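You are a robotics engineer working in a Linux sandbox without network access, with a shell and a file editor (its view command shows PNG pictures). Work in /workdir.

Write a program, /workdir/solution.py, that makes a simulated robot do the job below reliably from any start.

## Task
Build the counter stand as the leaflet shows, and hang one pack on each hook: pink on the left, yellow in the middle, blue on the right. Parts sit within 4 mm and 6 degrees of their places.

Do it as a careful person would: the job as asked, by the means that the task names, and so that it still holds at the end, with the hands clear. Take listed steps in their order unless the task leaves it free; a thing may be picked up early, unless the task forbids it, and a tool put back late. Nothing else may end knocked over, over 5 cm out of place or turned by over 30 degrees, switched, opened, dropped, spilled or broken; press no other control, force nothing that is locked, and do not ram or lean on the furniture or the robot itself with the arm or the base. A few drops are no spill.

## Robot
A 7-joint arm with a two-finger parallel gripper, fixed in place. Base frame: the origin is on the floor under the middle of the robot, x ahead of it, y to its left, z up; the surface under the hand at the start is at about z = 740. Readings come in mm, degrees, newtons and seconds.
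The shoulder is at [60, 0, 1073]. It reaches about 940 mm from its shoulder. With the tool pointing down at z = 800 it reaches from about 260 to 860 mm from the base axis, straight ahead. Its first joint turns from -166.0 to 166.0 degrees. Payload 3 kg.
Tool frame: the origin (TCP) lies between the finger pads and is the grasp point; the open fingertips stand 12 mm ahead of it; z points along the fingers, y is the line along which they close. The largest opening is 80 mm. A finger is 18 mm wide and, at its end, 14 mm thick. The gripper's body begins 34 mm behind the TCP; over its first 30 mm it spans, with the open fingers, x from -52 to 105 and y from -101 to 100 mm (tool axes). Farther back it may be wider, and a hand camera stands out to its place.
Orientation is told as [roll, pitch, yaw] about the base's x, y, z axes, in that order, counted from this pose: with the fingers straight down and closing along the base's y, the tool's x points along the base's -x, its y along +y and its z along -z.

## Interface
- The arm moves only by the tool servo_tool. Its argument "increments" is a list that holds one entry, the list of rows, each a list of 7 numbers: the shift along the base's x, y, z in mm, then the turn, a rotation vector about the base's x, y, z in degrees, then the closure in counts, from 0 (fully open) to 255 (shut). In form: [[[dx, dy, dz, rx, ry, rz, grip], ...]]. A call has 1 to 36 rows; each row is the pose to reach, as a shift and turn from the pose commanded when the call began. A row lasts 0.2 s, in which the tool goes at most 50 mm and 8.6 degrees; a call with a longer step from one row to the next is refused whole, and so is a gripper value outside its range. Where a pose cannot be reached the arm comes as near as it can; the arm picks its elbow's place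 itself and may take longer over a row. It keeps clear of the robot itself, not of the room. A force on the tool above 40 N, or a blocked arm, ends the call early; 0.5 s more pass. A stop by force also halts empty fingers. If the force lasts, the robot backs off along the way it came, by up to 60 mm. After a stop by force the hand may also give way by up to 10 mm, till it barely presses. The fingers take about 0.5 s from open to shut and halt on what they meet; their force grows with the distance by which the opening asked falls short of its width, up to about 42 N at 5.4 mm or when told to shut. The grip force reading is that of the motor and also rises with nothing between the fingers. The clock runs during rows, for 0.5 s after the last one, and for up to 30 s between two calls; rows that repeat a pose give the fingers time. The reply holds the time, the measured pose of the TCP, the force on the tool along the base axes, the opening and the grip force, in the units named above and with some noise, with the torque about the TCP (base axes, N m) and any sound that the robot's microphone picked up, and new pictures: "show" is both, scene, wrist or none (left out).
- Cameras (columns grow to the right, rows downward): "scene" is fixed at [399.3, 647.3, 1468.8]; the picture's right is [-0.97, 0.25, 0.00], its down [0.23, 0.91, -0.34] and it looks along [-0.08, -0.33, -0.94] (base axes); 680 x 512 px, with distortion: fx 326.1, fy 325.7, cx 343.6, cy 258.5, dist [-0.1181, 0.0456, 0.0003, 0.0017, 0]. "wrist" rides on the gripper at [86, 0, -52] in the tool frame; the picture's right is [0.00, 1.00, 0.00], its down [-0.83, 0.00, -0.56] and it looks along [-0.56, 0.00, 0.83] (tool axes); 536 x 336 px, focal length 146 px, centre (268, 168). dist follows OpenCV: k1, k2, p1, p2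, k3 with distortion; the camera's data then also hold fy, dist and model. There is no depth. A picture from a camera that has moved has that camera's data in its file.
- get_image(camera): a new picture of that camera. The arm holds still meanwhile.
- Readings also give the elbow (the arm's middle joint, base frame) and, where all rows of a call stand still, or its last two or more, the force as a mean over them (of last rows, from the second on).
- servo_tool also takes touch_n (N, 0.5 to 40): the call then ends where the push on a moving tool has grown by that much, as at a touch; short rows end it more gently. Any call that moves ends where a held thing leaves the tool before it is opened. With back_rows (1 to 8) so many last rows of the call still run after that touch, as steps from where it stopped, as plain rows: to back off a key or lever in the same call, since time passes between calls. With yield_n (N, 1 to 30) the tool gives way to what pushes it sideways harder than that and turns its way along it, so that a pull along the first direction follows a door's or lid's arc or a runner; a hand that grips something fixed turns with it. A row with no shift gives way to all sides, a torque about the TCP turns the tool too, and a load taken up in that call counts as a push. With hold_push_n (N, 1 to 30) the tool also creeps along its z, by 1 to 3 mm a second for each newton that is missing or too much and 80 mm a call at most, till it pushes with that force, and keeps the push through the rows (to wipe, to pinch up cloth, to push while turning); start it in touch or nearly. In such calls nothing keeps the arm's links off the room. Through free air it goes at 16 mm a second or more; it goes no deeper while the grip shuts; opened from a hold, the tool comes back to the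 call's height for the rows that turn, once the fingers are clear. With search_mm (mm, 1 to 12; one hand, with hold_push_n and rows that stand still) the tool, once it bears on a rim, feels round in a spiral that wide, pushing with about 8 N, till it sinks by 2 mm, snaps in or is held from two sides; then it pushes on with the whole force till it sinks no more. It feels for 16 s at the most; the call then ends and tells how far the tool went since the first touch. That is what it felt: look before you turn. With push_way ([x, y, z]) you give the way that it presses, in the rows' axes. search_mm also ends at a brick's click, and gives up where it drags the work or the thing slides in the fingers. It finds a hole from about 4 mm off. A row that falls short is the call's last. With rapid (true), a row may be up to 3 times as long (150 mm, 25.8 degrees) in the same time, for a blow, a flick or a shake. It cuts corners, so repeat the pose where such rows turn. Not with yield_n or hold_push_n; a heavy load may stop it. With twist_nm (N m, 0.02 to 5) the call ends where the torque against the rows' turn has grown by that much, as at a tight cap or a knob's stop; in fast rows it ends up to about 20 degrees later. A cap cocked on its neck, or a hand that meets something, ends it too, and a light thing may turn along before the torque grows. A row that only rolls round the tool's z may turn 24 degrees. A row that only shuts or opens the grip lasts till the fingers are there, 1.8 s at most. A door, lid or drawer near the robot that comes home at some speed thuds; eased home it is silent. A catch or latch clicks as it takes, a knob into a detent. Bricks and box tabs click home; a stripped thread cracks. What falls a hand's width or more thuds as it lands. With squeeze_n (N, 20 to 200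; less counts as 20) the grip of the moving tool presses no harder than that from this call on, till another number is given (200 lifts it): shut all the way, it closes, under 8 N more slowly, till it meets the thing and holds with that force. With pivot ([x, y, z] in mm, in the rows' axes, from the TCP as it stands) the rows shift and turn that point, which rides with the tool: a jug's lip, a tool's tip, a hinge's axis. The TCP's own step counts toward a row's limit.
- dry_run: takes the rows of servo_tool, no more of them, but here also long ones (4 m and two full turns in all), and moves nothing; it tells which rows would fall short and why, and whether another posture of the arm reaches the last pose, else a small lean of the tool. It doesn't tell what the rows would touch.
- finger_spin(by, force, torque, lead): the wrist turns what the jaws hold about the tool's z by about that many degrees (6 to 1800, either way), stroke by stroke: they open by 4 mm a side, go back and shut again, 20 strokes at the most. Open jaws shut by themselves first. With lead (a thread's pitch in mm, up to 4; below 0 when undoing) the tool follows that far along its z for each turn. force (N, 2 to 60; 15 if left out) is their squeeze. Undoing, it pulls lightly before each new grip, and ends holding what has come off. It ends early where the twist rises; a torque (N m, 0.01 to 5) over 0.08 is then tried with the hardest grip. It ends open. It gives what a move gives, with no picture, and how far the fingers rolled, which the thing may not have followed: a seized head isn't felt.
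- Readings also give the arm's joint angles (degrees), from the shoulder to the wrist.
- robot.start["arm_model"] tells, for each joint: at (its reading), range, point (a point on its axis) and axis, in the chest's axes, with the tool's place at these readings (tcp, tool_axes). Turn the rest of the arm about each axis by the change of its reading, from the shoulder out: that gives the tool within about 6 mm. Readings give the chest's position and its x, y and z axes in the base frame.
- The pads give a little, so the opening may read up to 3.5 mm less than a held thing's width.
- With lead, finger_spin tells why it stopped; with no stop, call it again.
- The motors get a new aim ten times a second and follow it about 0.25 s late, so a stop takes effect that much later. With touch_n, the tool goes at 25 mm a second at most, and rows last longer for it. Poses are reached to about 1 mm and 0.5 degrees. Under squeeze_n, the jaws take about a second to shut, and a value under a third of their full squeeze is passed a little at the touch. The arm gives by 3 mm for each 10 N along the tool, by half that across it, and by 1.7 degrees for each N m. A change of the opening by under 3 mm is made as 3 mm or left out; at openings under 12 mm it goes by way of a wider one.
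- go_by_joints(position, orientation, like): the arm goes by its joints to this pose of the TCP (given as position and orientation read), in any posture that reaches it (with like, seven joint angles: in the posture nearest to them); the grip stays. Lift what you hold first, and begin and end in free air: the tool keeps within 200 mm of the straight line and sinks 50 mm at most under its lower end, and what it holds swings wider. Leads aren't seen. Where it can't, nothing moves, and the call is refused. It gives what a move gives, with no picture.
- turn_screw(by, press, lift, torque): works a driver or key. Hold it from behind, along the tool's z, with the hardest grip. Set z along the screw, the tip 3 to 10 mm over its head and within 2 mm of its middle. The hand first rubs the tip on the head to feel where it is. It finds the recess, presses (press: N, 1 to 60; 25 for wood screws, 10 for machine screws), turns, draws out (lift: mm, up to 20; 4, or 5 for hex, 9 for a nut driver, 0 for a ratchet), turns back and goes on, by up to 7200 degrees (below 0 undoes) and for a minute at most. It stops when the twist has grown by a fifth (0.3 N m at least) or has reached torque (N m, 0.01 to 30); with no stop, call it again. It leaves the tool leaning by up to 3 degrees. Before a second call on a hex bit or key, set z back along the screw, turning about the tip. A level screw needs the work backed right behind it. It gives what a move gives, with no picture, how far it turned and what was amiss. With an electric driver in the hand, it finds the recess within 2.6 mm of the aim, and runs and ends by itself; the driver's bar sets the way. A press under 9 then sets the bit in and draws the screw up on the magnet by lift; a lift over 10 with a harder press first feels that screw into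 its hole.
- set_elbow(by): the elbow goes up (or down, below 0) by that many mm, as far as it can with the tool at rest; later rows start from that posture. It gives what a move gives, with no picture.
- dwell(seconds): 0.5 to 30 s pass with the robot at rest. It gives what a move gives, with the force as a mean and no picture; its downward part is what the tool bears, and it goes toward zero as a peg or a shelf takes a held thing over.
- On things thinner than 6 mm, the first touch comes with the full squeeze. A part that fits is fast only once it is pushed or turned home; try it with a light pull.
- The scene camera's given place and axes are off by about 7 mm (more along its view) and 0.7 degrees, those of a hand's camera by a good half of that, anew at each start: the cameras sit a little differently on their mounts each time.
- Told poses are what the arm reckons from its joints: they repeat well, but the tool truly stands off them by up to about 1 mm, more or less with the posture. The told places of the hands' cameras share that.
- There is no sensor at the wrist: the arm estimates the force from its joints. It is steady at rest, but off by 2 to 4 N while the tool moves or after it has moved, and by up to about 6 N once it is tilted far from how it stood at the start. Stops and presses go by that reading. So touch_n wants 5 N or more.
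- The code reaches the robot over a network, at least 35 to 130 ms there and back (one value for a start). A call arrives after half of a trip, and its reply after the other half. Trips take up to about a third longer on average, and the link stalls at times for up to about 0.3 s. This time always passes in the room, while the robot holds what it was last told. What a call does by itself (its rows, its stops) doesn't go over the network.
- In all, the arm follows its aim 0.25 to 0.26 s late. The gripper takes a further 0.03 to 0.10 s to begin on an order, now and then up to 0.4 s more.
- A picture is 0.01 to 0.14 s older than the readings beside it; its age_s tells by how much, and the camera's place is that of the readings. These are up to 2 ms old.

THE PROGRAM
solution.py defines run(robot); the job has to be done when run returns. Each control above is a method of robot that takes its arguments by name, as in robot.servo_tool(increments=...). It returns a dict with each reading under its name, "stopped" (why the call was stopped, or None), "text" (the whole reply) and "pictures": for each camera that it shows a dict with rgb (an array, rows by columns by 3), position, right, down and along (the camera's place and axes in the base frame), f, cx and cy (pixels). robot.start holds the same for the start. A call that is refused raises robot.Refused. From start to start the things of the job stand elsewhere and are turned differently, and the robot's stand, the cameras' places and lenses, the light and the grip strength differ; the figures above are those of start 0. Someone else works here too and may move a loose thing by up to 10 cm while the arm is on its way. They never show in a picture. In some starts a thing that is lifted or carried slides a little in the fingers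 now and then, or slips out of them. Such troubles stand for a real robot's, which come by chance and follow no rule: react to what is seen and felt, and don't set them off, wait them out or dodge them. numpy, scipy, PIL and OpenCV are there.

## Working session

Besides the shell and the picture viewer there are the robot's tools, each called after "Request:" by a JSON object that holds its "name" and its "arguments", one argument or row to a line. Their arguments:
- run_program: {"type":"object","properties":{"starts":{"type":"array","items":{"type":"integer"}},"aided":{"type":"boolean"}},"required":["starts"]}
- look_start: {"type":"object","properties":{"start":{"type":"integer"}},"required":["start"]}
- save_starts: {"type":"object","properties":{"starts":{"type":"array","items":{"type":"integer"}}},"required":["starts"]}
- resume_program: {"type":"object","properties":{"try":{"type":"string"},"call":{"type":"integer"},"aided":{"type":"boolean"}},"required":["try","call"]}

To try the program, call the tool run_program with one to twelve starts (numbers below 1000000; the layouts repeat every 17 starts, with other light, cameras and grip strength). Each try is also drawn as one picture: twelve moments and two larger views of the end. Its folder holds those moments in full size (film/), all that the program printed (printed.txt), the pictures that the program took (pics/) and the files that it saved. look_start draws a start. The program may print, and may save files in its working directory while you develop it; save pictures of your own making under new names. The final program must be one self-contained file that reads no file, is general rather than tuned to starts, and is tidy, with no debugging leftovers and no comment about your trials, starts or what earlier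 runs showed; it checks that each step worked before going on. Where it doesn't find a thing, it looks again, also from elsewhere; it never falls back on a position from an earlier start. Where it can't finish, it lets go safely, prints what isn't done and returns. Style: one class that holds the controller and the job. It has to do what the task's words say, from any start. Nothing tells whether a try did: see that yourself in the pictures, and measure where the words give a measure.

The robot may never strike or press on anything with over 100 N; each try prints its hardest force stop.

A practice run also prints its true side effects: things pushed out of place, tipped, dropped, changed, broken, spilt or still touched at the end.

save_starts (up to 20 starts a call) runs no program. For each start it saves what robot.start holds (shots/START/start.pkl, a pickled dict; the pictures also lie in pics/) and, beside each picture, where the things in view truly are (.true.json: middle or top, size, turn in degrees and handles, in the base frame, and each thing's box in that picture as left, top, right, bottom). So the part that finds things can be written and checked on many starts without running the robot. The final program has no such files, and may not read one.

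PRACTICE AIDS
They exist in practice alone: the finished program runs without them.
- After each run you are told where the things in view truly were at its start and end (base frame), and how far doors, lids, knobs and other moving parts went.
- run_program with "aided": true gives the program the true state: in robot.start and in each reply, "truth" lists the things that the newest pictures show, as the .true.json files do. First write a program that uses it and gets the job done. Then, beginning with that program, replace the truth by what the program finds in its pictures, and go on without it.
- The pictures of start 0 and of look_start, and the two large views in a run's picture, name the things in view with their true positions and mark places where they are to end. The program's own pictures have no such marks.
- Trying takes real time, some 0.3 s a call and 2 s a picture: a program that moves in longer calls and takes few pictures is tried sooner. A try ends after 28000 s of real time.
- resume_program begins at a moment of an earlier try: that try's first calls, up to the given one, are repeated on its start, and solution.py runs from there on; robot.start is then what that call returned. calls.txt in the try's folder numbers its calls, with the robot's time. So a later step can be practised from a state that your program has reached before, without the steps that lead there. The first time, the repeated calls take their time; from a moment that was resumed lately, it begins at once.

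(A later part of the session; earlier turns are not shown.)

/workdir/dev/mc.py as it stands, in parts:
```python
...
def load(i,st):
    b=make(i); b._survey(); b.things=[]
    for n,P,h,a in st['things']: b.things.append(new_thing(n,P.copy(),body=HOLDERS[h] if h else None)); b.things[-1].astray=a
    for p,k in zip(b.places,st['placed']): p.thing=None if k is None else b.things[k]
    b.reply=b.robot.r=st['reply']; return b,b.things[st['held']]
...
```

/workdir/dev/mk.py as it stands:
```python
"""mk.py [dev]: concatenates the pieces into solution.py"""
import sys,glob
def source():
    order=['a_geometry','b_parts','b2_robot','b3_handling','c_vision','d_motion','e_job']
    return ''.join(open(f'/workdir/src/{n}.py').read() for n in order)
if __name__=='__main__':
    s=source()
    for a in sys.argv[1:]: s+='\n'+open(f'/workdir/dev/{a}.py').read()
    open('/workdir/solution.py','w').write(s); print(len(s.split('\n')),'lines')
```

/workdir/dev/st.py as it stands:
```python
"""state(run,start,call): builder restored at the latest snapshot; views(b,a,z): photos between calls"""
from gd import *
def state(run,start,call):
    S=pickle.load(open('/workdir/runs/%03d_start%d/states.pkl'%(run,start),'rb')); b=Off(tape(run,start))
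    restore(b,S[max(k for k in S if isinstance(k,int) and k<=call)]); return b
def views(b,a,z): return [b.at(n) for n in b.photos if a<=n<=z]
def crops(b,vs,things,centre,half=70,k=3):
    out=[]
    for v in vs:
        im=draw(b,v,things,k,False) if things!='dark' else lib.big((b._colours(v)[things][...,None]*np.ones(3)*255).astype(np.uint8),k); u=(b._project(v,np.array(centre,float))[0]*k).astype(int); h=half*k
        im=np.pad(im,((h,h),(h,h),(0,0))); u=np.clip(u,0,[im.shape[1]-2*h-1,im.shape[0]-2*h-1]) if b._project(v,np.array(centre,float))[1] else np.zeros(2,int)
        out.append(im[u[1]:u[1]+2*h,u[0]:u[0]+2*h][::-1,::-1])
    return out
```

Request:
{"name": "run_program", "arguments": {
  "starts": [1003,1004,1005,1006,1007,1008]
}}

```text
start 1003: the program ran to its end; ended at 1313 s after 607 calls; force stops 0; side effects: none; picture: runs/034_start1003/film.png
truly, at the start (base frame, mm): stand upright middle [707.0, 282.0, 890.0], turned -45.0 degrees; stand upright middle [764.0, 226.0, 890.0], turned -45.0 degrees; notched bar middle [270.0, 531.0, 759.0], turned 45.0 degrees; display hook middle [622.0, 233.0, 781.0], turned -45.0 degrees; hair clip pack middle [581.0, 58.0, 794.0], turned -45.0 degrees; display hook middle [650.0, 204.0, 781.0], turned -45.0 degrees; hair band pack middle [638.0, 1.0, 794.0], turned -45.0 degrees; display hook middle [678.0, 176.0, 781.0], turned -45.0 degrees; hair pin pack middle [525.0, 114.0, 794.0], turned -45.0 degrees; notched bar middle [234.0, 566.0, 759.0], turned 45.0 degrees; display hook middle [707.0, 148.0, 781.0], turned -45.0 degrees; hair clip pack middle [679.0, 42.0, 794.0], turned -45.0 degrees; display hook middle [735.0, 119.0, 781.0], turned -45.0 degrees; hair band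 pack middle [566.0, 155.0, 794.0], turned -45.0 degrees; display hook middle [763.0, 91.0, 781.0], turned -45.0 degrees; hair pin pack middle [622.0, 99.0, 794.0], turned -45.0 degrees
truly, at the end (base frame, mm): stand upright middle [384.0, 511.0, 896.0], turned -45.0 degrees; stand upright middle [582.0, 313.0, 896.0], turned -45.0 degrees; notched bar middle [479.0, 408.0, 858.0], turned -45.0 degrees; display hook middle [459.0, 387.0, 984.0], turned -45.0 degrees; hair clip pack middle [396.0, 444.0, 930.0], turned -45.0 degrees; display hook middle [460.0, 389.0, 862.0], turned -45.0 degrees; hair band pack middle [454.0, 385.0, 930.0], turned -45.0 degrees; display hook middle [519.0, 329.0, 862.0], turned -45.0 degrees; hair pin pack middle [516.0, 323.0, 930.0], turned -45.0 degrees; notched bar middle [478.0, 407.0, 980.0], turned -45.0 degrees; display hook middle [399.0, 449.0, 862.0], turned -45.0 degrees; hair clip pack middle [396.0, 445.0, 808.0], turned -45.0 degrees; display hook middle [399.0, 447.0, 984.0], turned -45.0 degrees; hair band pack middle [457.0, 384.0, 808.0], turned -45.0 degrees; display hook middle [519.0, 327.0, 984.0], turned -45.0 degrees; hair pin pack middle [516.0, 323.0, 808.0], turned -46.0 degrees
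Not done: header.

start 1004: the program ran to its end; ended at 728 s after 361 calls; force stops 0; side effects: none; picture: runs/034_start1004/film.png
truly, at the start (base frame, mm): stand upright middle [672.0, 247.0, 890.0], turned -45.0 degrees; stand upright middle [728.0, 191.0, 890.0], turned -45.0 degrees; notched bar middle [234.0, 496.0, 759.0], turned 45.0 degrees; display hook middle [586.0, 197.0, 781.0], turned -45.0 degrees; hair clip pack middle [546.0, 23.0, 794.0], turned -45.0 degrees; display hook middle [615.0, 169.0, 781.0], turned -45.0 degrees; hair band pack middle [602.0, -34.0, 794.0], turned -45.0 degrees; display hook middle [643.0, 141.0, 781.0], turned -45.0 degrees; hair pin pack middle [489.0, 79.0, 794.0], turned -45.0 degrees; notched bar middle [199.0, 531.0, 759.0], turned 45.0 degrees; display hook middle [671.0, 112.0, 781.0], turned -45.0 degrees; hair clip pack middle [643.0, 7.0, 794.0], turned -45.0 degrees; display hook middle [699.0, 84.0, 781.0], turned -45.0 degrees; hair band pack middle [530.0, 120.0, 794.0], turned -45.0 degrees; display hook middle [728.0, 56.0, 781.0], turned -45.0 degrees; hair pin pack middle [587.0, 64.0, 794.0], turned -45.0 degrees
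truly, at the end (base frame, mm): stand upright middle [349.0, 476.0, 896.0], turned -45.0 degrees; stand upright middle [547.0, 278.0, 896.0], turned -45.0 degrees; notched bar middle [444.0, 372.0, 858.0], turned -45.0 degrees; display hook middle [363.0, 412.0, 984.0], turned -45.0 degrees; hair clip pack middle [360.0, 408.0, 930.0], turned -45.0 degrees; display hook middle [425.0, 353.0, 862.0], turned -45.0 degrees; hair band pack middle [420.0, 348.0, 930.0], turned -45.0 degrees; display hook middle [485.0, 293.0, 862.0], turned -45.0 degrees; hair pin pack middle [481.0, 287.0, 930.0], turned -45.0 degrees; notched bar middle [443.0, 371.0, 980.0], turned -45.0 degrees; display hook middle [364.0, 413.0, 862.0], turned -45.0 degrees; hair clip pack middle [360.0, 409.0, 808.0], turned -44.0 degrees; display hook middle [424.0, 352.0, 984.0], turned -45.0 degrees; hair band pack middle [421.0, 350.0, 808.0], turned -45.0 degrees; display hook middle [484.0, 291.0, 984.0], turned -45.0 degrees; hair pin pack middle [480.0, 289.0, 808.0], turned -45.0 degrees
The stand is built and the packs hang on their hooks.

start 1005: the program ran to its end; ended at 878 s after 416 calls; force stops 0; side effects: none; picture: runs/034_start1005/film.png
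truly, at the start (base frame, mm): stand upright middle [600.0, -300.0, 890.0], turned -90.0 degrees; stand upright middle [600.0, -380.0, 890.0], turned -90.0 degrees; notched bar middle [328.0, -39.0, 751.0], turned -81.0 degrees; display hook middle [504.0, -275.0, 781.0], turned -90.0 degrees; hair clip pack middle [352.0, -370.0, 794.0], turned -90.0 degrees; display hook middle [504.0, -315.0, 781.0], turned -90.0 degrees; hair band pack middle [352.0, -450.0, 794.0], turned -90.0 degrees; display hook middle [504.0, -355.0, 781.0], turned -90.0 degrees; hair pin pack middle [352.0, -290.0, 794.0], turned -90.0 degrees; notched bar middle [476.0, 455.0, 751.0], turned 153.0 degrees; display hook middle [504.0, -395.0, 781.0], turned -90.0 degrees; hair clip pack middle [410.0, -450.0, 794.0], turned -90.0 degrees; display hook middle [504.0, -435.0, 781.0], turned -90.0 degrees; hair band pack middle [410.0, -290.0, 794.0], turned -90.0 degrees; display hook middle [504.0, -475.0, 781.0], turned -90.0 degrees; hair pin pack middle [410.0, -370.0, 794.0], turned -90.0 degrees
truly, at the end (base frame, mm): stand upright middle [533.0, 90.0, 896.0], turned -90.0 degrees; stand upright middle [533.0, -190.0, 896.0], turned -90.0 degrees; notched bar middle [526.0, -50.0, 980.0], turned -90.0 degrees; display hook middle [498.0, -49.0, 984.0], turned -90.0 degrees; hair clip pack middle [494.0, 35.0, 930.0], turned -90.0 degrees; display hook middle [500.0, -50.0, 862.0], turned -90.0 degrees; hair band pack middle [493.0, -48.0, 930.0], turned -90.0 degrees; display hook middle [500.0, -135.0, 862.0], turned -90.0 degrees; hair pin pack middle [494.0, -136.0, 930.0], turned -90.0 degrees; notched bar middle [527.0, -50.0, 858.0], turned 90.0 degrees; display hook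 middle [500.0, 36.0, 862.0], turned -90.0 degrees; hair clip pack middle [495.0, 37.0, 808.0], turned -90.0 degrees; display hook middle [498.0, 36.0, 984.0], turned -90.0 degrees; hair band pack middle [495.0, -51.0, 808.0], turned -90.0 degrees; display hook middle [498.0, -135.0, 984.0], turned -90.0 degrees; hair pin pack middle [494.0, -135.0, 808.0], turned -90.0 degrees
The stand is built and the packs hang on their hooks.

start 1006: the program ran to its end; ended at 719 s after 328 calls; force stops 0; side effects: none; picture: runs/034_start1006/film.png
truly, at the start (base frame, mm): stand upright middle [650.0, -300.0, 890.0], turned -90.0 degrees; stand upright middle [650.0, -380.0, 890.0], turned -90.0 degrees; notched bar middle [516.0, 185.0, 759.0], turned 0.0 degrees; display hook middle [554.0, -275.0, 781.0], turned -90.0 degrees; hair clip pack middle [402.0, -370.0, 794.0], turned -90.0 degrees; display hook middle [554.0, -315.0, 781.0], turned -90.0 degrees; hair band pack middle [402.0, -450.0, 794.0], turned -90.0 degrees; display hook middle [554.0, -355.0, 781.0], turned -90.0 degrees; hair pin pack middle [402.0, -290.0, 794.0], turned -90.0 degrees; notched bar middle [516.0, 235.0, 759.0], turned 0.0 degrees; display hook middle [554.0, -395.0, 781.0], turned -90.0 degrees; hair clip pack middle [460.0, -450.0, 794.0], turned -90.0 degrees; display hook middle [554.0, -435.0, 781.0], turned -90.0 degrees; hair band pack middle [460.0, -290.0, 794.0], turned -90.0 degrees; display hook middle [554.0, -475.0, 781.0], turned -90.0 degrees; hair pin pack middle [460.0, -370.0, 794.0], turned -90.0 degrees
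truly, at the end (base frame, mm): stand upright middle [583.0, 90.0, 896.0], turned -90.0 degrees; stand upright middle [583.0, -190.0, 896.0], turned -90.0 degrees; notched bar middle [577.0, -50.0, 858.0], turned -90.0 degrees; display hook middle [548.0, -50.0, 984.0], turned -90.0 degrees; hair clip pack middle [543.0, 35.0, 930.0], turned -90.0 degrees; display hook middle [550.0, -49.0, 862.0], turned -90.0 degrees; hair band pack middle [543.0, -50.0, 930.0], turned -90.0 degrees; display hook middle [550.0, -135.0, 862.0], turned -90.0 degrees; hair pin pack middle [544.0, -135.0, 930.0], turned -90.0 degrees; notched bar middle [576.0, -50.0, 980.0], turned -90.0 degrees; display hook middle [550.0, 36.0, 862.0], turned -90.0 degrees; hair clip pack middle [544.0, 36.0, 808.0], turned -90.0 degrees; display hook middle [548.0, 35.0, 984.0], turned -90.0 degrees; hair band pack middle [546.0, -49.0, 808.0], turned -90.0 degrees; display hook middle [548.0, -136.0, 984.0], turned -90.0 degrees; hair pin pack middle [544.0, -135.0, 808.0], turned -90.0 degrees
The stand is built and the packs hang on their hooks.

start 1007: the program ran to its end; ended at 732 s after 336 calls; force stops 0; side effects: none; picture: runs/034_start1007/film.png
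truly, at the start (base frame, mm): stand upright middle [650.0, -400.0, 890.0], turned -90.0 degrees; stand upright middle [650.0, -480.0, 890.0], turned -90.0 degrees; notched bar middle [516.0, 85.0, 759.0], turned 0.0 degrees; display hook middle [554.0, -375.0, 781.0], turned -90.0 degrees; hair clip pack middle [402.0, -470.0, 794.0], turned -90.0 degrees; display hook middle [554.0, -415.0, 781.0], turned -90.0 degrees; hair band pack middle [402.0, -550.0, 794.0], turned -90.0 degrees; display hook middle [554.0, -455.0, 781.0], turned -90.0 degrees; hair pin pack middle [402.0, -390.0, 794.0], turned -90.0 degrees; notched bar middle [516.0, 135.0, 759.0], turned 0.0 degrees; display hook middle [554.0, -495.0, 781.0], turned -90.0 degrees; hair clip pack middle [460.0, -550.0, 794.0], turned -90.0 degrees; display hook middle [554.0, -535.0, 781.0], turned -90.0 degrees; hair band pack middle [460.0, -390.0, 794.0], turned -90.0 degrees; display hook middle [554.0, -575.0, 781.0], turned -90.0 degrees; hair pin pack middle [460.0, -470.0, 794.0], turned -90.0 degrees
truly, at the end (base frame, mm): stand upright middle [583.0, -10.0, 896.0], turned -90.0 degrees; stand upright middle [583.0, -290.0, 896.0], turned -90.0 degrees; notched bar middle [577.0, -150.0, 858.0], turned -90.0 degrees; display hook middle [548.0, -151.0, 984.0], turned -90.0 degrees; hair clip pack middle [544.0, -66.0, 930.0], turned -90.0 degrees; display hook middle [548.0, -66.0, 984.0], turned -90.0 degrees; hair band pack middle [543.0, -151.0, 930.0], turned -90.0 degrees; display hook middle [550.0, -235.0, 862.0], turned -90.0 degrees; hair pin pack middle [544.0, -236.0, 930.0], turned -89.0 degrees; notched bar middle [576.0, -151.0, 980.0], turned -90.0 degrees; display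 hook middle [550.0, -65.0, 862.0], turned -90.0 degrees; hair clip pack middle [544.0, -65.0, 808.0], turned -91.0 degrees; display hook middle [550.0, -150.0, 862.0], turned -90.0 degrees; hair band pack middle [545.0, -149.0, 808.0], turned -90.0 degrees; display hook middle [548.0, -236.0, 984.0], turned -90.0 degrees; hair pin pack middle [544.0, -236.0, 808.0], turned -90.0 degrees
The stand is built and the packs hang on their hooks.

start 1008: the program ran to its end; ended at 710 s after 330 calls; force stops 0; side effects: none; picture: runs/034_start1008/film.png
truly, at the start (base frame, mm): stand upright middle [672.0, 318.0, 890.0], turned -45.0 degrees; stand upright middle [728.0, 261.0, 890.0], turned -45.0 degrees; notched bar middle [234.0, 566.0, 759.0], turned 45.0 degrees; display hook middle [586.0, 268.0, 781.0], turned -45.0 degrees; hair clip pack middle [546.0, 93.0, 794.0], turned -45.0 degrees; display hook middle [615.0, 240.0, 781.0], turned -45.0 degrees; hair band pack middle [602.0, 37.0, 794.0], turned -45.0 degrees; display hook middle [643.0, 212.0, 781.0], turned -45.0 degrees; hair pin pack middle [489.0, 150.0, 794.0], turned -45.0 degrees; notched bar middle [199.0, 602.0, 759.0], turned 45.0 degrees; display hook middle [671.0, 183.0, 781.0], turned -45.0 degrees; hair clip pack middle [643.0, 78.0, 794.0], turned -45.0 degrees; display hook middle [699.0, 155.0, 781.0], turned -45.0 degrees; hair band pack middle [530.0, 191.0, 794.0], turned -45.0 degrees; display hook middle [728.0, 127.0, 781.0], turned -45.0 degrees; hair pin pack middle [587.0, 134.0, 794.0], turned -45.0 degrees
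truly, at the end (base frame, mm): stand upright middle [349.0, 547.0, 896.0], turned -45.0 degrees; stand upright middle [547.0, 349.0, 896.0], turned -45.0 degrees; notched bar middle [444.0, 443.0, 858.0], turned -45.0 degrees; display hook middle [423.0, 423.0, 984.0], turned -45.0 degrees; hair clip pack middle [359.0, 479.0, 930.0], turned -45.0 degrees; display hook middle [425.0, 424.0, 862.0], turned -45.0 degrees; hair band pack middle [420.0, 419.0, 930.0], turned -45.0 degrees; display hook middle [485.0, 363.0, 862.0], turned -45.0 degrees; hair pin pack middle [480.0, 359.0, 930.0], turned -45.0 degrees; notched bar middle [443.0, 442.0, 980.0], turned -45.0 degrees; display hook middle [364.0, 484.0, 862.0], turned -45.0 degrees; hair clip pack middle [360.0, 480.0, 808.0], turned -45.0 degrees; display hook middle [363.0, 483.0, 984.0], turned -45.0 degrees; hair band pack middle [421.0, 420.0, 808.0], turned -45.0 degrees; display hook middle [484.0, 362.0, 984.0], turned -45.0 degrees; hair pin pack middle [481.0, 358.0, 808.0], turned -45.0 degrees
The stand is built and the packs hang on their hooks.
```

View /workdir/runs/034_start1003/film.png

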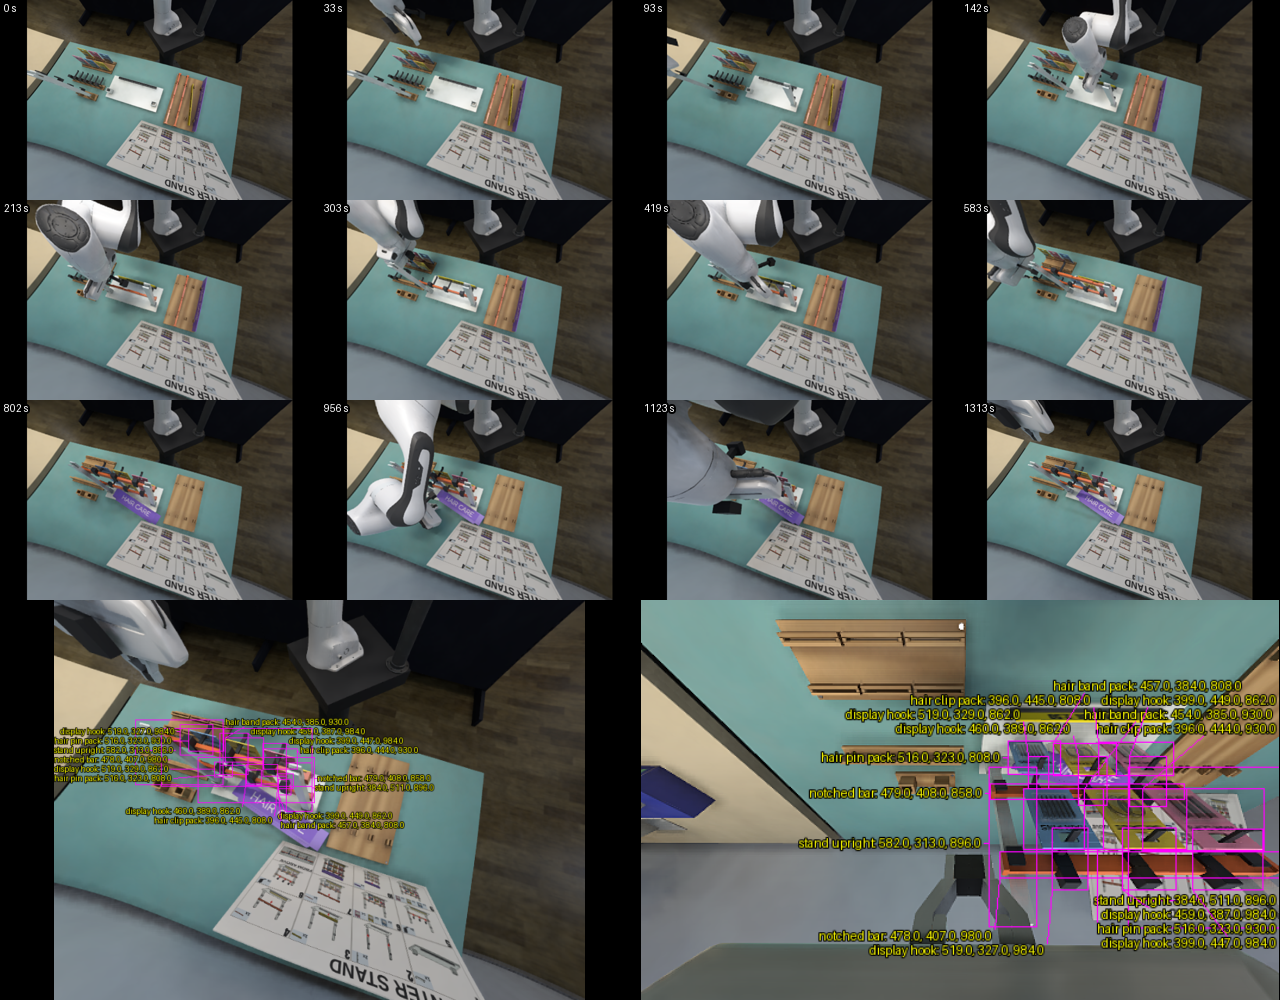

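```bash
cd /workdir/runs/034_start1003; wc -l calls.txt; sed -n 290,400p calls.txt | cut -c1-140
```

```text
607 calls.txt
290 602.1 s servo_tool
291 604.3 s servo_tool
292 605.3 s servo_tool
293 606.8 s servo_tool
294 608.1 s servo_tool
295 611.0 s servo_tool
296 611.0 s get_image
297 617.5 s servo_tool
298 618.4 s set_elbow
299 618.5 s get_image
300 620.0 s servo_tool
301 623.6 s servo_tool
302 624.9 s servo_tool
303 627.8 s servo_tool
304 634.7 s servo_tool
305 634.7 s get_image
306 635.8 s servo_tool
307 637.8 s servo_tool
308 638.8 s servo_tool
309 640.4 s servo_tool
310 641.8 s servo_tool
311 644.6 s servo_tool
312 644.7 s get_image
313 650.1 s servo_tool
314 652.3 s servo_tool
315 652.3 s get_image
316 653.9 s servo_tool
317 657.4 s servo_tool
318 658.8 s servo_tool
319 661.7 s servo_tool
320 666.9 s servo_tool
321 666.9 s get_image
322 668.0 s servo_tool
323 670.0 s servo_tool
324 672.5 s servo_tool
325 673.7 s servo_tool
326 675.1 s servo_tool
327 678.0 s servo_tool
328 678.0 s get_image
329 684.0 s servo_tool
330 686.5 s servo_tool
331 686.6 s get_image
332 688.1 s servo_tool
333 691.6 s servo_tool
334 692.8 s servo_tool
335 695.7 s servo_tool
336 702.5 s servo_tool
337 702.5 s get_image
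338 703.6 s servo_tool
339 705.6 s servo_tool
340 708.0 s servo_tool
341 709.1 s servo_tool
342 710.5 s servo_tool
343 713.4 s servo_tool
344 713.4 s get_image
345 719.2 s servo_tool
346 721.6 s servo_tool
347 721.7 s get_image
348 723.2 s servo_tool
349 726.7 s servo_tool
350 727.9 s servo_tool
351 730.8 s servo_tool
352 737.4 s servo_tool
353 737.4 s get_image
354 738.5 s servo_tool
355 740.5 s servo_tool
356 743.1 s servo_tool
357 744.2 s servo_tool
358 745.4 s servo_tool
359 748.2 s servo_tool
360 748.3 s get_image
361 752.9 s servo_tool
362 753.7 s set_elbow
363 753.8 s get_image
364 755.4 s servo_tool
365 755.5 s get_image
366 761.3 s servo_tool
367 763.9 s servo_tool
368 765.0 s set_elbow
369 765.1 s get_image
370 766.6 s servo_tool
371 770.2 s servo_tool
372 771.6 s servo_tool
373 774.4 s servo_tool
374 783.7 s servo_tool
375 785.4 s servo_tool
376 785.4 s get_image
377 787.0 s servo_tool
378 789.2 s servo_tool
379 790.9 s servo_tool
380 791.1 s get_image
381 792.2 s servo_tool
382 795.4 s servo_tool
383 796.8 s servo_tool
384 799.6 s servo_tool
385 799.7 s get_image
386 802.2 s servo_tool
387 802.3 s get_image
388 805.9 s servo_tool
389 806.0 s get_image
390 810.3 s servo_tool
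391 810.4 s get_image
392 817.1 s servo_tool
393 817.2 s get_image
394 821.3 s servo_tool
395 821.4 s get_image
396 828.0 s servo_tool
397 829.3 s set_elbow
398 829.4 s get_image
399 831.2 s servo_tool
400 832.1 s set_elbow
```

```bash
cd /workdir/runs/034_start1003; ls pics | grep png | awk -F_ '$1>=385 && $1<=440' | tr '\n' ' '; ls; sed -n 400,607p calls.txt | awk '{printf "%s:%s:%s ", $1,$2,substr($4,1,3)}'; cd /workdir/dev; cat ch.py; sed -n 70,100p log.py
```

```text
388_wrist.png 391_wrist.png 398_wrist.png 405_wrist.png 408_wrist.png 410_wrist.png 415_wrist.png 422_wrist.png 426_wrist.png 431_wrist.png 434_wrist.png 436_wrist.png 438_wrist.png 440_wrist.png calls.txt
film
film.png
pics
printed.txt
solution.py
400:832.1:set 401:832.1:get 402:841.0:ser 403:842.6:ser 404:842.6:get 405:844.3:ser 406:844.3:get 407:861.2:ser 408:861.2:get 409:867.4:ser 410:867.5:get 411:872.1:ser 412:872.1:get 413:878.5:ser 414:878.6:get 415:882.9:ser 416:883.0:get 417:889.9:ser 418:890.9:set 419:890.9:get 420:892.5:ser 421:893.6:set 422:893.7:get 423:902.1:ser 424:905.6:ser 425:905.6:get 426:908.1:ser 427:908.1:get 428:911.4:ser 429:911.4:get 430:913.6:ser 431:913.6:get 432:917.9:ser 433:917.9:get 434:921.2:ser 435:921.2:get 436:924.6:ser 437:924.7:get 438:927.8:ser 439:927.9:get 440:929.5:ser 441:929.6:get 442:946.1:ser 443:948.5:ser 444:951.3:ser 445:953.4:ser 446:956.3:ser 447:962.4:ser 448:963.3:set 449:963.4:get 450:967.6:ser 451:967.6:get 452:972.9:ser 453:973.0:get 454:978.0:ser 455:978.1:get 456:979.9:ser 457:980.0:get 458:987.5:ser 459:988.9:set 460:988.9:get 461:993.8:ser 462:993.9:get 463:997.9:ser 464:998.0:get 465:999.8:ser 466:999.9:get 467:1008.1:ser 468:1008.2:get 469:1013.8:ser 470:1013.9:get 471:1018.5:ser 472:1018.6:get 473:1025.0:ser 474:1025.0:get 475:1029.4:ser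 476:1029.5:get 477:1036.7:ser 478:1036.7:get 479:1038.5:ser 480:1038.6:get 481:1047.6:ser 482:1051.0:ser 483:1051.0:get 484:1053.5:ser 485:1053.5:get 486:1056.8:ser 487:1056.8:get 488:1059.0:ser 489:1059.1:get 490:1063.3:ser 491:1063.4:get 492:1066.6:ser 493:1066.7:get 494:1070.1:ser 495:1070.2:get 496:1073.3:ser 497:1073.5:get 498:1075.6:ser 499:1075.6:get 500:1083.8:ser 501:1083.9:get 502:1089.5:ser 503:1089.6:get 504:1094.2:ser 505:1094.3:get 506:1100.7:ser 507:1100.7:get 508:1105.1:ser 509:1105.1:get 510:1112.0:ser 511:1112.1:get 512:1113.7:ser 513:1114.5:set 514:1114.6:get 515:1123.2:ser 516:1126.5:ser 517:1126.6:get 518:1129.0:ser 519:1129.1:get 520:1132.3:ser 521:1132.3:get 522:1134.4:ser 523:1134.4:get 524:1138.7:ser 525:1138.7:get 526:1142.1:ser 527:1142.2:get 528:1145.7:ser 529:1145.7:get 530:1148.8:ser 531:1148.9:get 532:1150.8:ser 533:1150.9:get 534:1159.1:ser 535:1159.2:get 536:1164.8:ser 537:1164.9:get 538:1169.5:ser 539:1169.6:get 540:1176.1:ser 541:1176.2:get 542:1180.8:ser 543:1180.8:get 544:1187.8:ser 545:1187.9:get 546:1189.5:ser 547:1190.4:set 548:1190.4:get 549:1199.3:ser 550:1202.7:ser 551:1202.7:get 552:1205.3:ser 553:1205.4:get 554:1208.8:ser 555:1208.9:get 556:1210.9:ser 557:1211.0:get 558:1215.2:ser 559:1215.3:get 560:1218.5:ser 561:1218.5:get 562:1222.0:ser 563:1222.0:get 564:1225.2:ser 565:1225.2:get 566:1227.0:ser 567:1227.1:get 568:1235.4:ser 569:1235.5:get 570:1241.2:ser 571:1241.2:get 572:1245.9:ser 573:1245.9:get 574:1252.4:ser 575:1252.5:get 576:1256.8:ser 577:1256.9:get 578:1264.1:ser 579:1265.0:set 580:1265.0:get 581:1267.1:ser 582:1268.3:set 583:1268.3:get 584:1277.5:ser 585:1280.9:ser 586:1280.9:get 587:1283.4:ser 588:1283.4:get 589:1286.6:ser 590:1287.5:set 591:1287.6:get 592:1289.8:ser 593:1289.8:get 594:1294.1:ser 595:1294.2:get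 596:1297.4:ser 597:1297.4:get 598:1300.8:ser 599:1301.7:set 600:1301.8:get 601:1305.1:ser 602:1305.2:get 603:1308.4:ser 604:1308.4:get 605:1311.9:ser 606:1313.1:set 607:1313.2:get """the move chosen at each recorded _choose with a stray part"""
from st import *
import glob
def choices(run,start):
    S=pickle.load(open('/workdir/runs/%03d_start%d/states.pkl'%(run,start),'rb')); t=tape(run,start); L=open('/workdir/runs/%03d_start%d/log.txt'%(run,start)).read().split('\n')
    n=0
    for l in L:
        m=re.match(r'  #(\d+)',l)
        if m: n=int(m.group(1))
        if l.startswith(('TAKE','DRAG')) and ('astray' in l or 'DRAG' in l) and n+1 in S:
            b=Off(t); restore(b,S[n+1]); b.dragged=list(S[n+1]['dragged']); b.at(n) if n in b.photos else None
            b.reply=next(t[k][2] for k in range(n,-1,-1) if 'position' in t[k][2])
            p=next(b._open(),None)
            if p is None or not all(x.sure for x in b.things): continue
            try: o=b._choose(p); r='%s %.1f %s'%('drag' if o.shift is not None else 'stop' if o.stop is not None else 'direct',o.cost,(show((o.tool if o.shift is not None else o.thing.pose@pose(rz=o.flip)@o.grasp.pose)@DOWN)).round().astype(int).tolist())
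            except RuntimeError as e: r=str(e)
            print('%d:%d#%d'%(run,start,n+1),p.name,r,flush=True)
for a in sys.argv[1:]: choices(*map(int,a.split(':')))
    def _inspect(s):
        super()._inspect(); h = s.places[-1].thing
        if h and s.inspected and MEASURE:
            t = new_thing('header', h.pose); vs = s._look_from(stations((-30, 150, 400, -10, 90), (-60, 0, 400, -10, 0), (-30, -150, 400, -10, -90), (0, 0, 410, 0, 90), (0, 0, 410, 0, -90)))
            keep = s.things; s.things = [x for x in keep if x is not h]; s._fit(t, vs, middle_of(t), (3, 3, 3, 1, 5, 1)); s.things = keep
            note('HEADER middle', show(middle_of(t)), len(vs), '%.2f' % s._match(t, vs))
    def _attempt(s, step):
        ok = super()._attempt(step)
        if not ok: note('MISHAP', s.mishap); s.robot.events.append('#%d %s' % (len(s.robot.tape) - 1, s.mishap))
        return ok
def snapshot(s):
    d = {k: getattr(s, k) for k in ('frame', 'eye', 'mount', 'white', 'table_tint', 'hand_rim', 'opening', 'grip', 'held_width')}
    index = lambda x: next((k for k, t in enumerate(s.things) if t is x), None)
    return dict(d, room=s.room.astype(np.uint8), things=[(t.name, t.pose.copy(), t.sure, t.astray, next((n for n in HOLDERS if HOLDERS[n] is t.shape), None)) for t in s.things],
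                placed=[index(p.thing) for p in s.places], held=index(s.held), snags=list(s.snags), dragged=list(s.dragged))
Builder = Logged
def run(robot):
    tape = Tape(robot); tape.states = {}; tape.events = []; b = Builder(tape); tape.b = b; t = time.time()
    try: b.build()
    except Exception:
        note(traceback.format_exc()); print(traceback.format_exc()[-300:])
        try: tape.get_image(camera='wrist'); tape.get_image(camera='scene')
        except Exception: pass
    note('real %.0f cpu %.0f' % (time.time() - t, time.process_time())); print(LOG[-1], 'calls', len(tape.tape), *tape.events[:8])
    open('log.txt', 'w').write('\n'.join(LOG) + '\n'); pickle.dump(tape.tape, open('tape.pkl', 'wb')); pickle.dump(tape.states, open('states.pkl', 'wb'))
```

```bash
cd /workdir/dev; ./py <<'E'
import cv2, numpy as np, os, json
d='/workdir/runs/034_start1003/pics/'
fs=sorted(f for f in os.listdir(d) if f.endswith('wrist.png'))
print(len(fs), [f[:3] for f in fs])
j=json.load(open(d+fs[-1][:-3]+'json')); print(j)
E
```

```text
188 ['000', '002', '005', '007', '010', '012', '016', '019', '022', '024', '027', '029', '032', '040', '046', '049', '057', '063', '066', '075', '081', '083', '085', '089', '097', '107', '111', '118', '125', '129', '136', '144', '146', '154', '162', '164', '171', '179', '182', '189', '197', '200', '208', '216', '219', '223', '225', '229', '232', '235', '237', '240', '244', '246', '248', '250', '252', '261', '263', '265', '269', '276', '284', '293', '302', '305', '313', '320', '324', '330', '337', '341', '347', '354', '358', '364', '371', '375', '381', '388', '391', '398', '405', '408', '410', '415', '422', '426', '431', '434', '436', '438', '440', '442', '445', '448', '451', '453', '456', '458', '460', '462', '464', '467', '470', '473', '476',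 '478', '480', '482', '484', '486', '488', '490', '499', '501', '503', '505', '507', '510', '512', '514', '516', '519', '521', '523', '525', '527', '529', '531', '534', '536', '538', '540', '543', '545', '547', '549', '551', '553', '555', '557', '559', '561', '563', '566', '570', '572', '574', '576', '578', '580', '582', '584', '586', '588', '590', '592', '594', '596', '599', '602', '605', '607', '609', '611', '613', '615', '617', '619', '621', '623', '625', '627', '630', '632', '635', '638', '641', '643', '646', '648', '650', '652', '655', '657', '659', '662']
{'position': [477.7, 122.8, 1054.9], 'right': [-0.7109, 0.7032, -0.0015], 'down': [0.4583, 0.4649, 0.7574], 'along': [0.5333, 0.5378, -0.6529], 'f': 146.5, 'cx': 268.0, 'cy': 168.0, 'age_s': 0.036}
```

```bash
cd /workdir/dev; ./py <<'E'
import cv2, numpy as np, os, json
d='/workdir/runs/034_start1003/'
fs=sorted(f for f in os.listdir(d+'pics') if f.endswith('wrist.png'))[1:]
calls=[int(l.split()[0]) for l in open(d+'calls.txt') if 'get_image' in l][1:]
print(len(fs),len(calls))
m=dict(zip(calls,fs))
ims=[]
for c in (376,380,385,387,395,398):
    im=cv2.resize(cv2.imread(d+'pics/'+m[c]),None,fx=1.5,fy=1.5,interpolation=cv2.INTER_CUBIC)
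    cv2.putText(im,str(c),(5,25),0,0.8,(0,255,255),2); ims.append(im)
    print(c,m[c],json.load(open(d+'pics/'+m[c][:-3]+'json'))['position'])
cv2.imwrite('/workdir/v/h1003.png',np.vstack([np.hstack(ims[0:2]),np.hstack(ims[2:4]),np.hstack(ims[4:6])]))
E
```

```text
187 187
376 422_wrist.png [550.5, 356.6, 1165.0]
380 426_wrist.png [545.9, 351.3, 1162.6]
385 431_wrist.png [546.0, 345.5, 1162.4]
387 434_wrist.png [630.1, 271.9, 1286.9]
395 442_wrist.png [493.4, 475.6, 958.8]
398 445_wrist.png [615.8, 508.9, 912.9]
```

View /workdir/v/h1003.png

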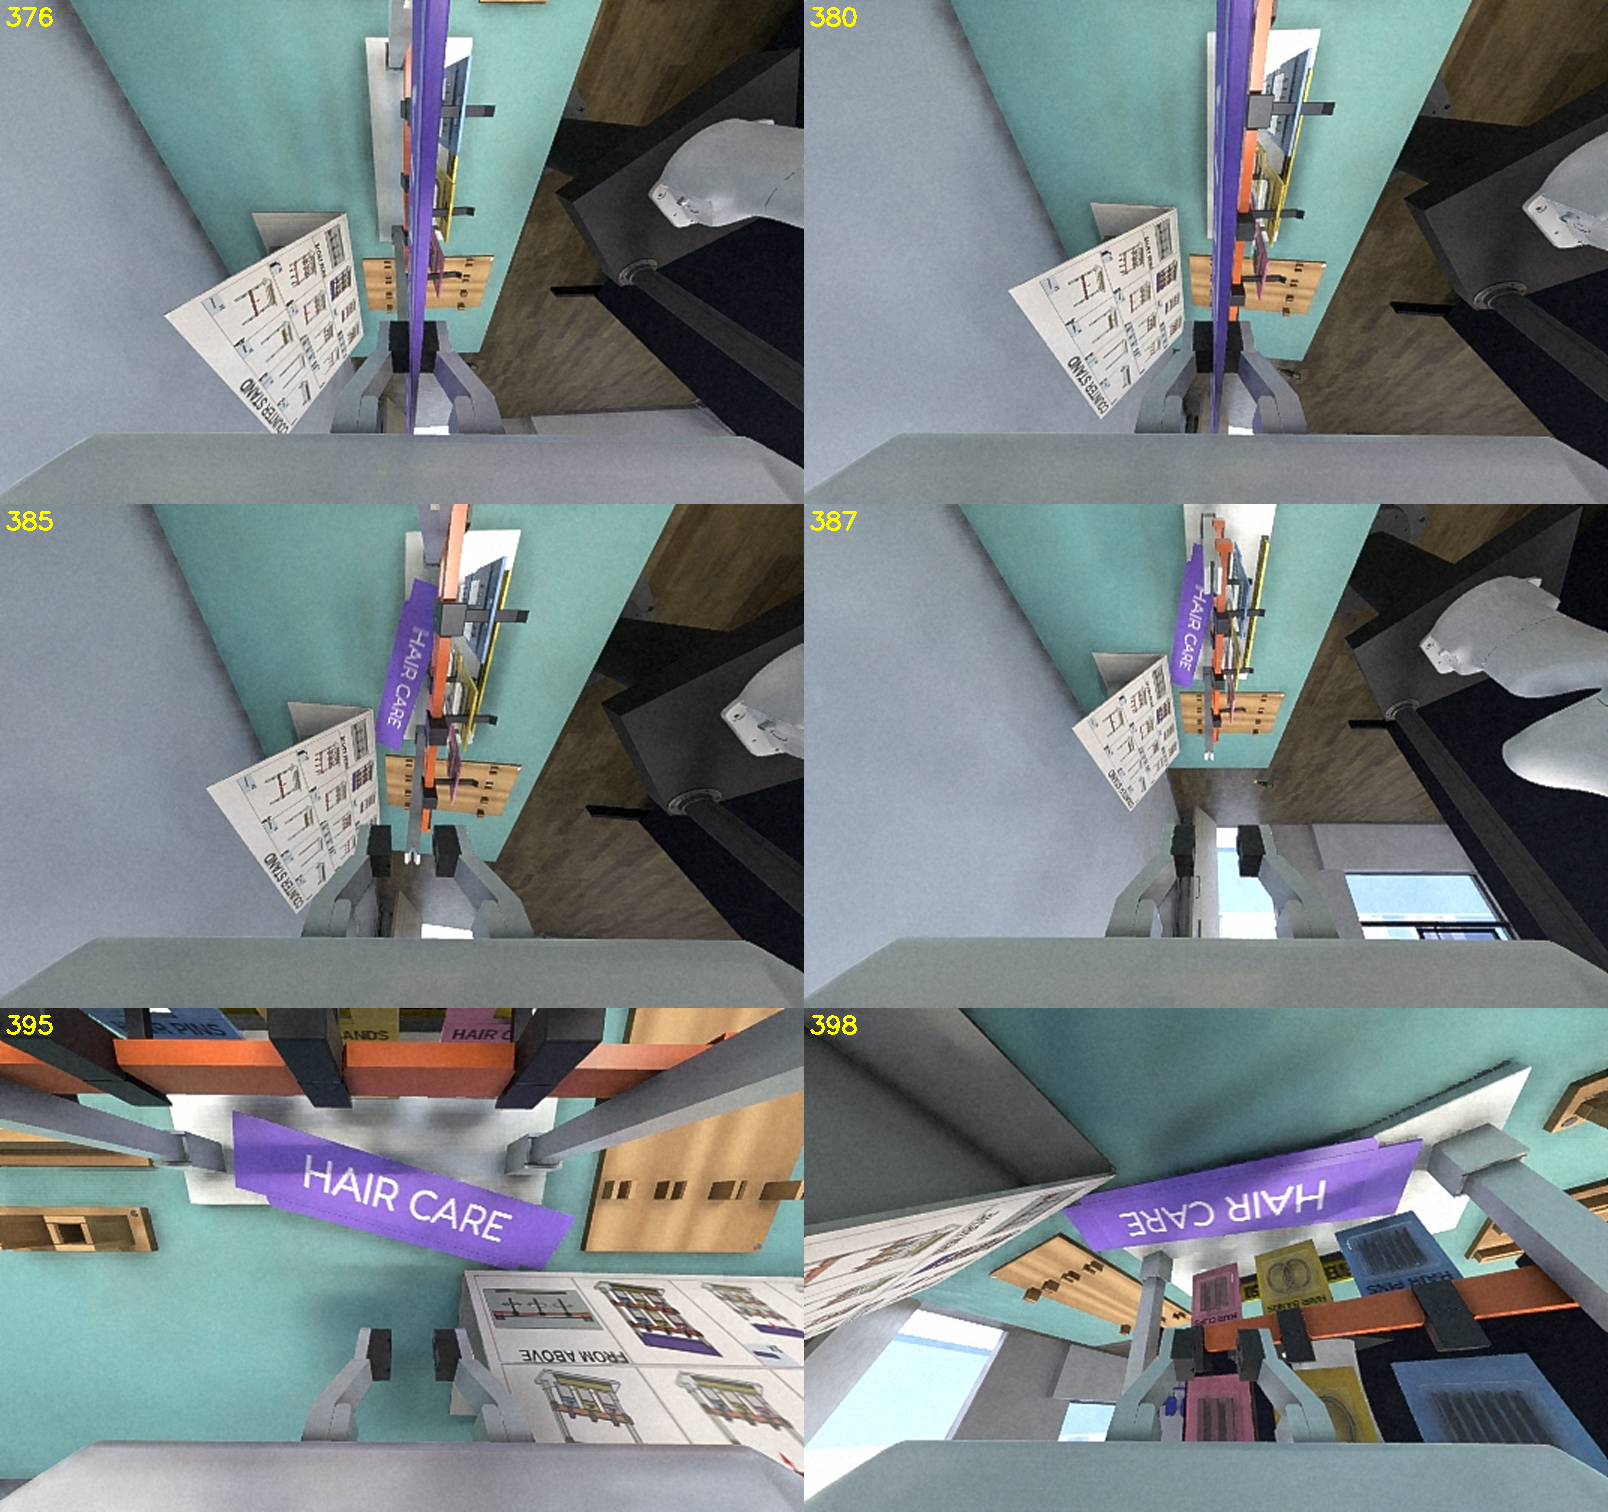

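```bash
cd /workdir/dev; python3 mk.py log; ./py <<'E'
import cv2, numpy as np, os, json
def pics(run):
    d='/workdir/runs/%s/'%run
    fs=sorted(f for f in os.listdir(d+'pics') if f.endswith('wrist.png'))[1:]
    calls=[int(l.split()[0]) for l in open(d+'calls.txt') if 'get_image' in l][1:]
    return [(c,d+'pics/'+f) for c,f in zip(calls,fs)]
a=dict(pics('034_start1003'))
sel=[(369,a[369]),(376,a[376]),(380,a[380]),pics('034_start1004')[-5],pics('034_start1008')[-5],pics('034_start1006')[-5]]
ims=[]
for c,f in sel:
    im=cv2.resize(cv2.imread(f)[0:300,228:312],None,fx=3.2,fy=3.2,interpolation=cv2.INTER_CUBIC)
    cv2.putText(im,str(c),(5,25),0,0.8,(0,255,255),2); ims.append(im)
    j=json.load(open(f[:-3]+'json')); print(c,j['position'],j['right'],j['along'])
cv2.imwrite('/workdir/v/h1003b.png',np.hstack(ims))
E
```

```text
2108 lines
369 [223.1, 697.3, 902.9] [0.7067, -0.7075, -0.009] [-0.4019, -0.3908, -0.8281]
376 [550.5, 356.6, 1165.0] [-0.7067, -0.7062, 0.0424] [-0.4254, 0.3761, -0.8231]
380 [545.9, 351.3, 1162.6] [-0.7047, -0.7024, -0.1004] [-0.3495, 0.4668, -0.8125]
348 [394.0, 444.5, 1168.1] [0.7072, 0.7057, -0.044] [0.3701, -0.4224, -0.8274]
318 [514.2, 394.2, 1168.5] [-0.7018, -0.7112, 0.0415] [-0.4224, 0.3686, -0.8281]
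314 [592.5, 35.5, 1168.7] [0.999, 0.0061, -0.0431] [-0.0324, -0.5581, -0.8291]
```

View /workdir/v/h1003b.png

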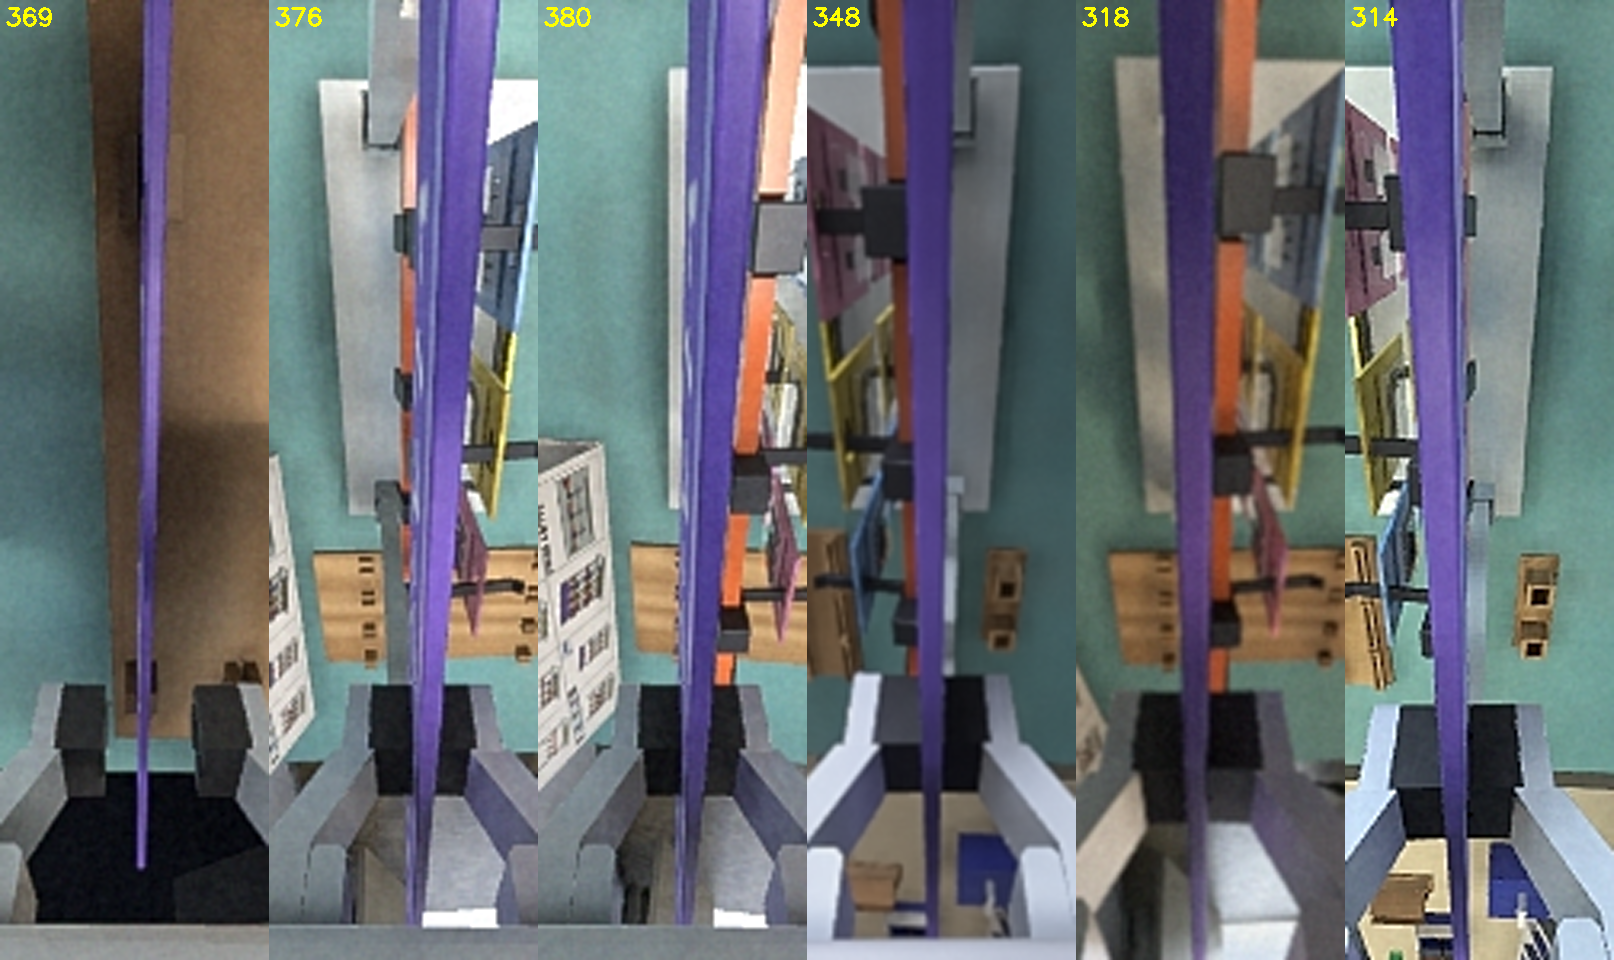

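```bash
cd /workdir/dev; ls; cat st.py | head -60; cat mk.py; ./py <<'E'
import re,glob,numpy as np
for f in sorted(glob.glob('/workdir/runs/0[23]*/log.txt')):
    if int(f.split('/')[3][:3])<25: continue
    L=open(f).read().split('\n'); take=''
    for i,l in enumerate(L):
        if l.startswith('TAKE'): take=l
        m=re.match(r'    gauge (\w+) (\S+) slide \[(.*?)\] \[(.*?)\]',l)
        if m:
            r=np.array(m.group(4).split(),float); s=np.array(m.group(3).split(),float)
            if abs(r[0])>2 or abs(r[1])>5:
                nxt=next((x for x in L[i+1:] if x.startswith(('    fit','    gauge','MISHAP','DOUBT'))and not x.startswith(('    fit hook','    fit bar')) or x.startswith('TAKE')),'')
                print(f.split('/')[3],m.group(1),m.group(2),s,r,'|',re.sub(' +',' ',take[take.find('] w')+2:]),'|',re.sub(' +',' ',nxt)[:40])
E
```

```text
all.pkl
arm.py
b1.pkl
b2.pkl
b3.pkl
ch.py
clean_v1.py
cs.py
drop.py
ed.py
ev.sh
ex1.py
ex2.py
ex3.py
ex_base.py
fake.py
fitlib.py
founds.py
gd.py
ge.py
gt.py
h1.py
lib.py
lint.py
log.py
loose.pkl
ls.sh
m_base.py
m_parts.py
mc.py
mce.py
mk.py
ms.py
nat.py
o2
off.py
phys.py
pk.py
pk2.py
py
r1.py
r2.py
replay.py
resume.py
rt.py
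rt2.py
rts.py
slides.py
src_v1
src_v2
src_v3
src_v4
src_v5
src_v6
src_v7
src_v8
srch.py
st.py
stray.py
t1.py
t2.py
t3.py
t4.py
t5.py
t6.py
tv.py
tw.py
ub.pkl
vw.py
vw2.py
vw3.py
wh2.py
why.py
x1.py
x2.py
x3.py
"""state(run,start,call): builder restored at the latest snapshot; views(b,a,z): photos between calls"""
from gd import *
def state(run,start,call):
    S=pickle.load(open('/workdir/runs/%03d_start%d/states.pkl'%(run,start),'rb')); b=Off(tape(run,start))
    restore(b,S[max(k for k in S if isinstance(k,int) and k<=call)]); return b
def views(b,a,z): return [b.at(n) for n in b.photos if a<=n<=z]
def crops(b,vs,things,centre,half=70,k=3):
    out=[]
    for v in vs:
        im=draw(b,v,things,k,False) if things!='dark' else lib.big((b._colours(v)[things][...,None]*np.ones(3)*255).astype(np.uint8),k); u=(b._project(v,np.array(centre,float))[0]*k).astype(int); h=half*k
        im=np.pad(im,((h,h),(h,h),(0,0))); u=np.clip(u,0,[im.shape[1]-2*h-1,im.shape[0]-2*h-1]) if b._project(v,np.array(centre,float))[1] else np.zeros(2,int)
        out.append(im[u[1]:u[1]+2*h,u[0]:u[0]+2*h][::-1,::-1])
    return out
"""mk.py [dev]: concatenates the pieces into solution.py"""
import sys,glob
def source():
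    order=['a_geometry','b_parts','b2_robot','b3_handling','c_vision','d_motion','e_job']
    return ''.join(open(f'/workdir/src/{n}.py').read() for n in order)
if __name__=='__main__':
    s=source()
    for a in sys.argv[1:]: s+='\n'+open(f'/workdir/dev/{a}.py').read()
    open('/workdir/solution.py','w').write(s); print(len(s.split('\n')),'lines')
025_start211 yellow 0.71 [-0.4 -0.2  0.1] [-2.4 -0.5  0.1] | w 2.2 roll 0 cost 8.7  |  fit yellow 0.33 [-47.7 -1.2 144.2 0. -1
025_start218 upright 0.84 [11.3 -0.4 26.6] [ 5.8 -0.2 -0.2] | w 20.0 roll 0 cost 0.3  |  gauge upright 0.89 slide [ 0.4 -1.9 0.2
025_start218 upright 0.89 [ 0.4 -1.9  0.2] [-3.4  0.2  0.1] | w 20.0 roll 0 cost 0.3  |  fit upright 0.92 [ 0.1 140.5 13.6 0. -0
031_start313 yellow 0.70 [ 0.4 -0.4 -0. ] [-2.3 -0.5 -0.1] | w 2.2 roll 0 cost 8.5  |  fit yellow 0.50 [-45.7 -1. 144.3 0.1 -1
032_start329 blue 0.74 [0.6 0.2 1.8] [ 0.2 -6.1  0.3] | w 2.2 roll 0 cost 9.3  |  fit blue 0.70 [-50.4 -86. 144.3 -0. 1.7
033_start373 strip 0.77 [ 0.3  0.2 -0.9] [-0.1 -5.8 -0.3] | w 3.000000000000004 roll -17 cost 38.0  |  fit strip 0.81 [-99.4 -0.2 16. -0. -0.1
```

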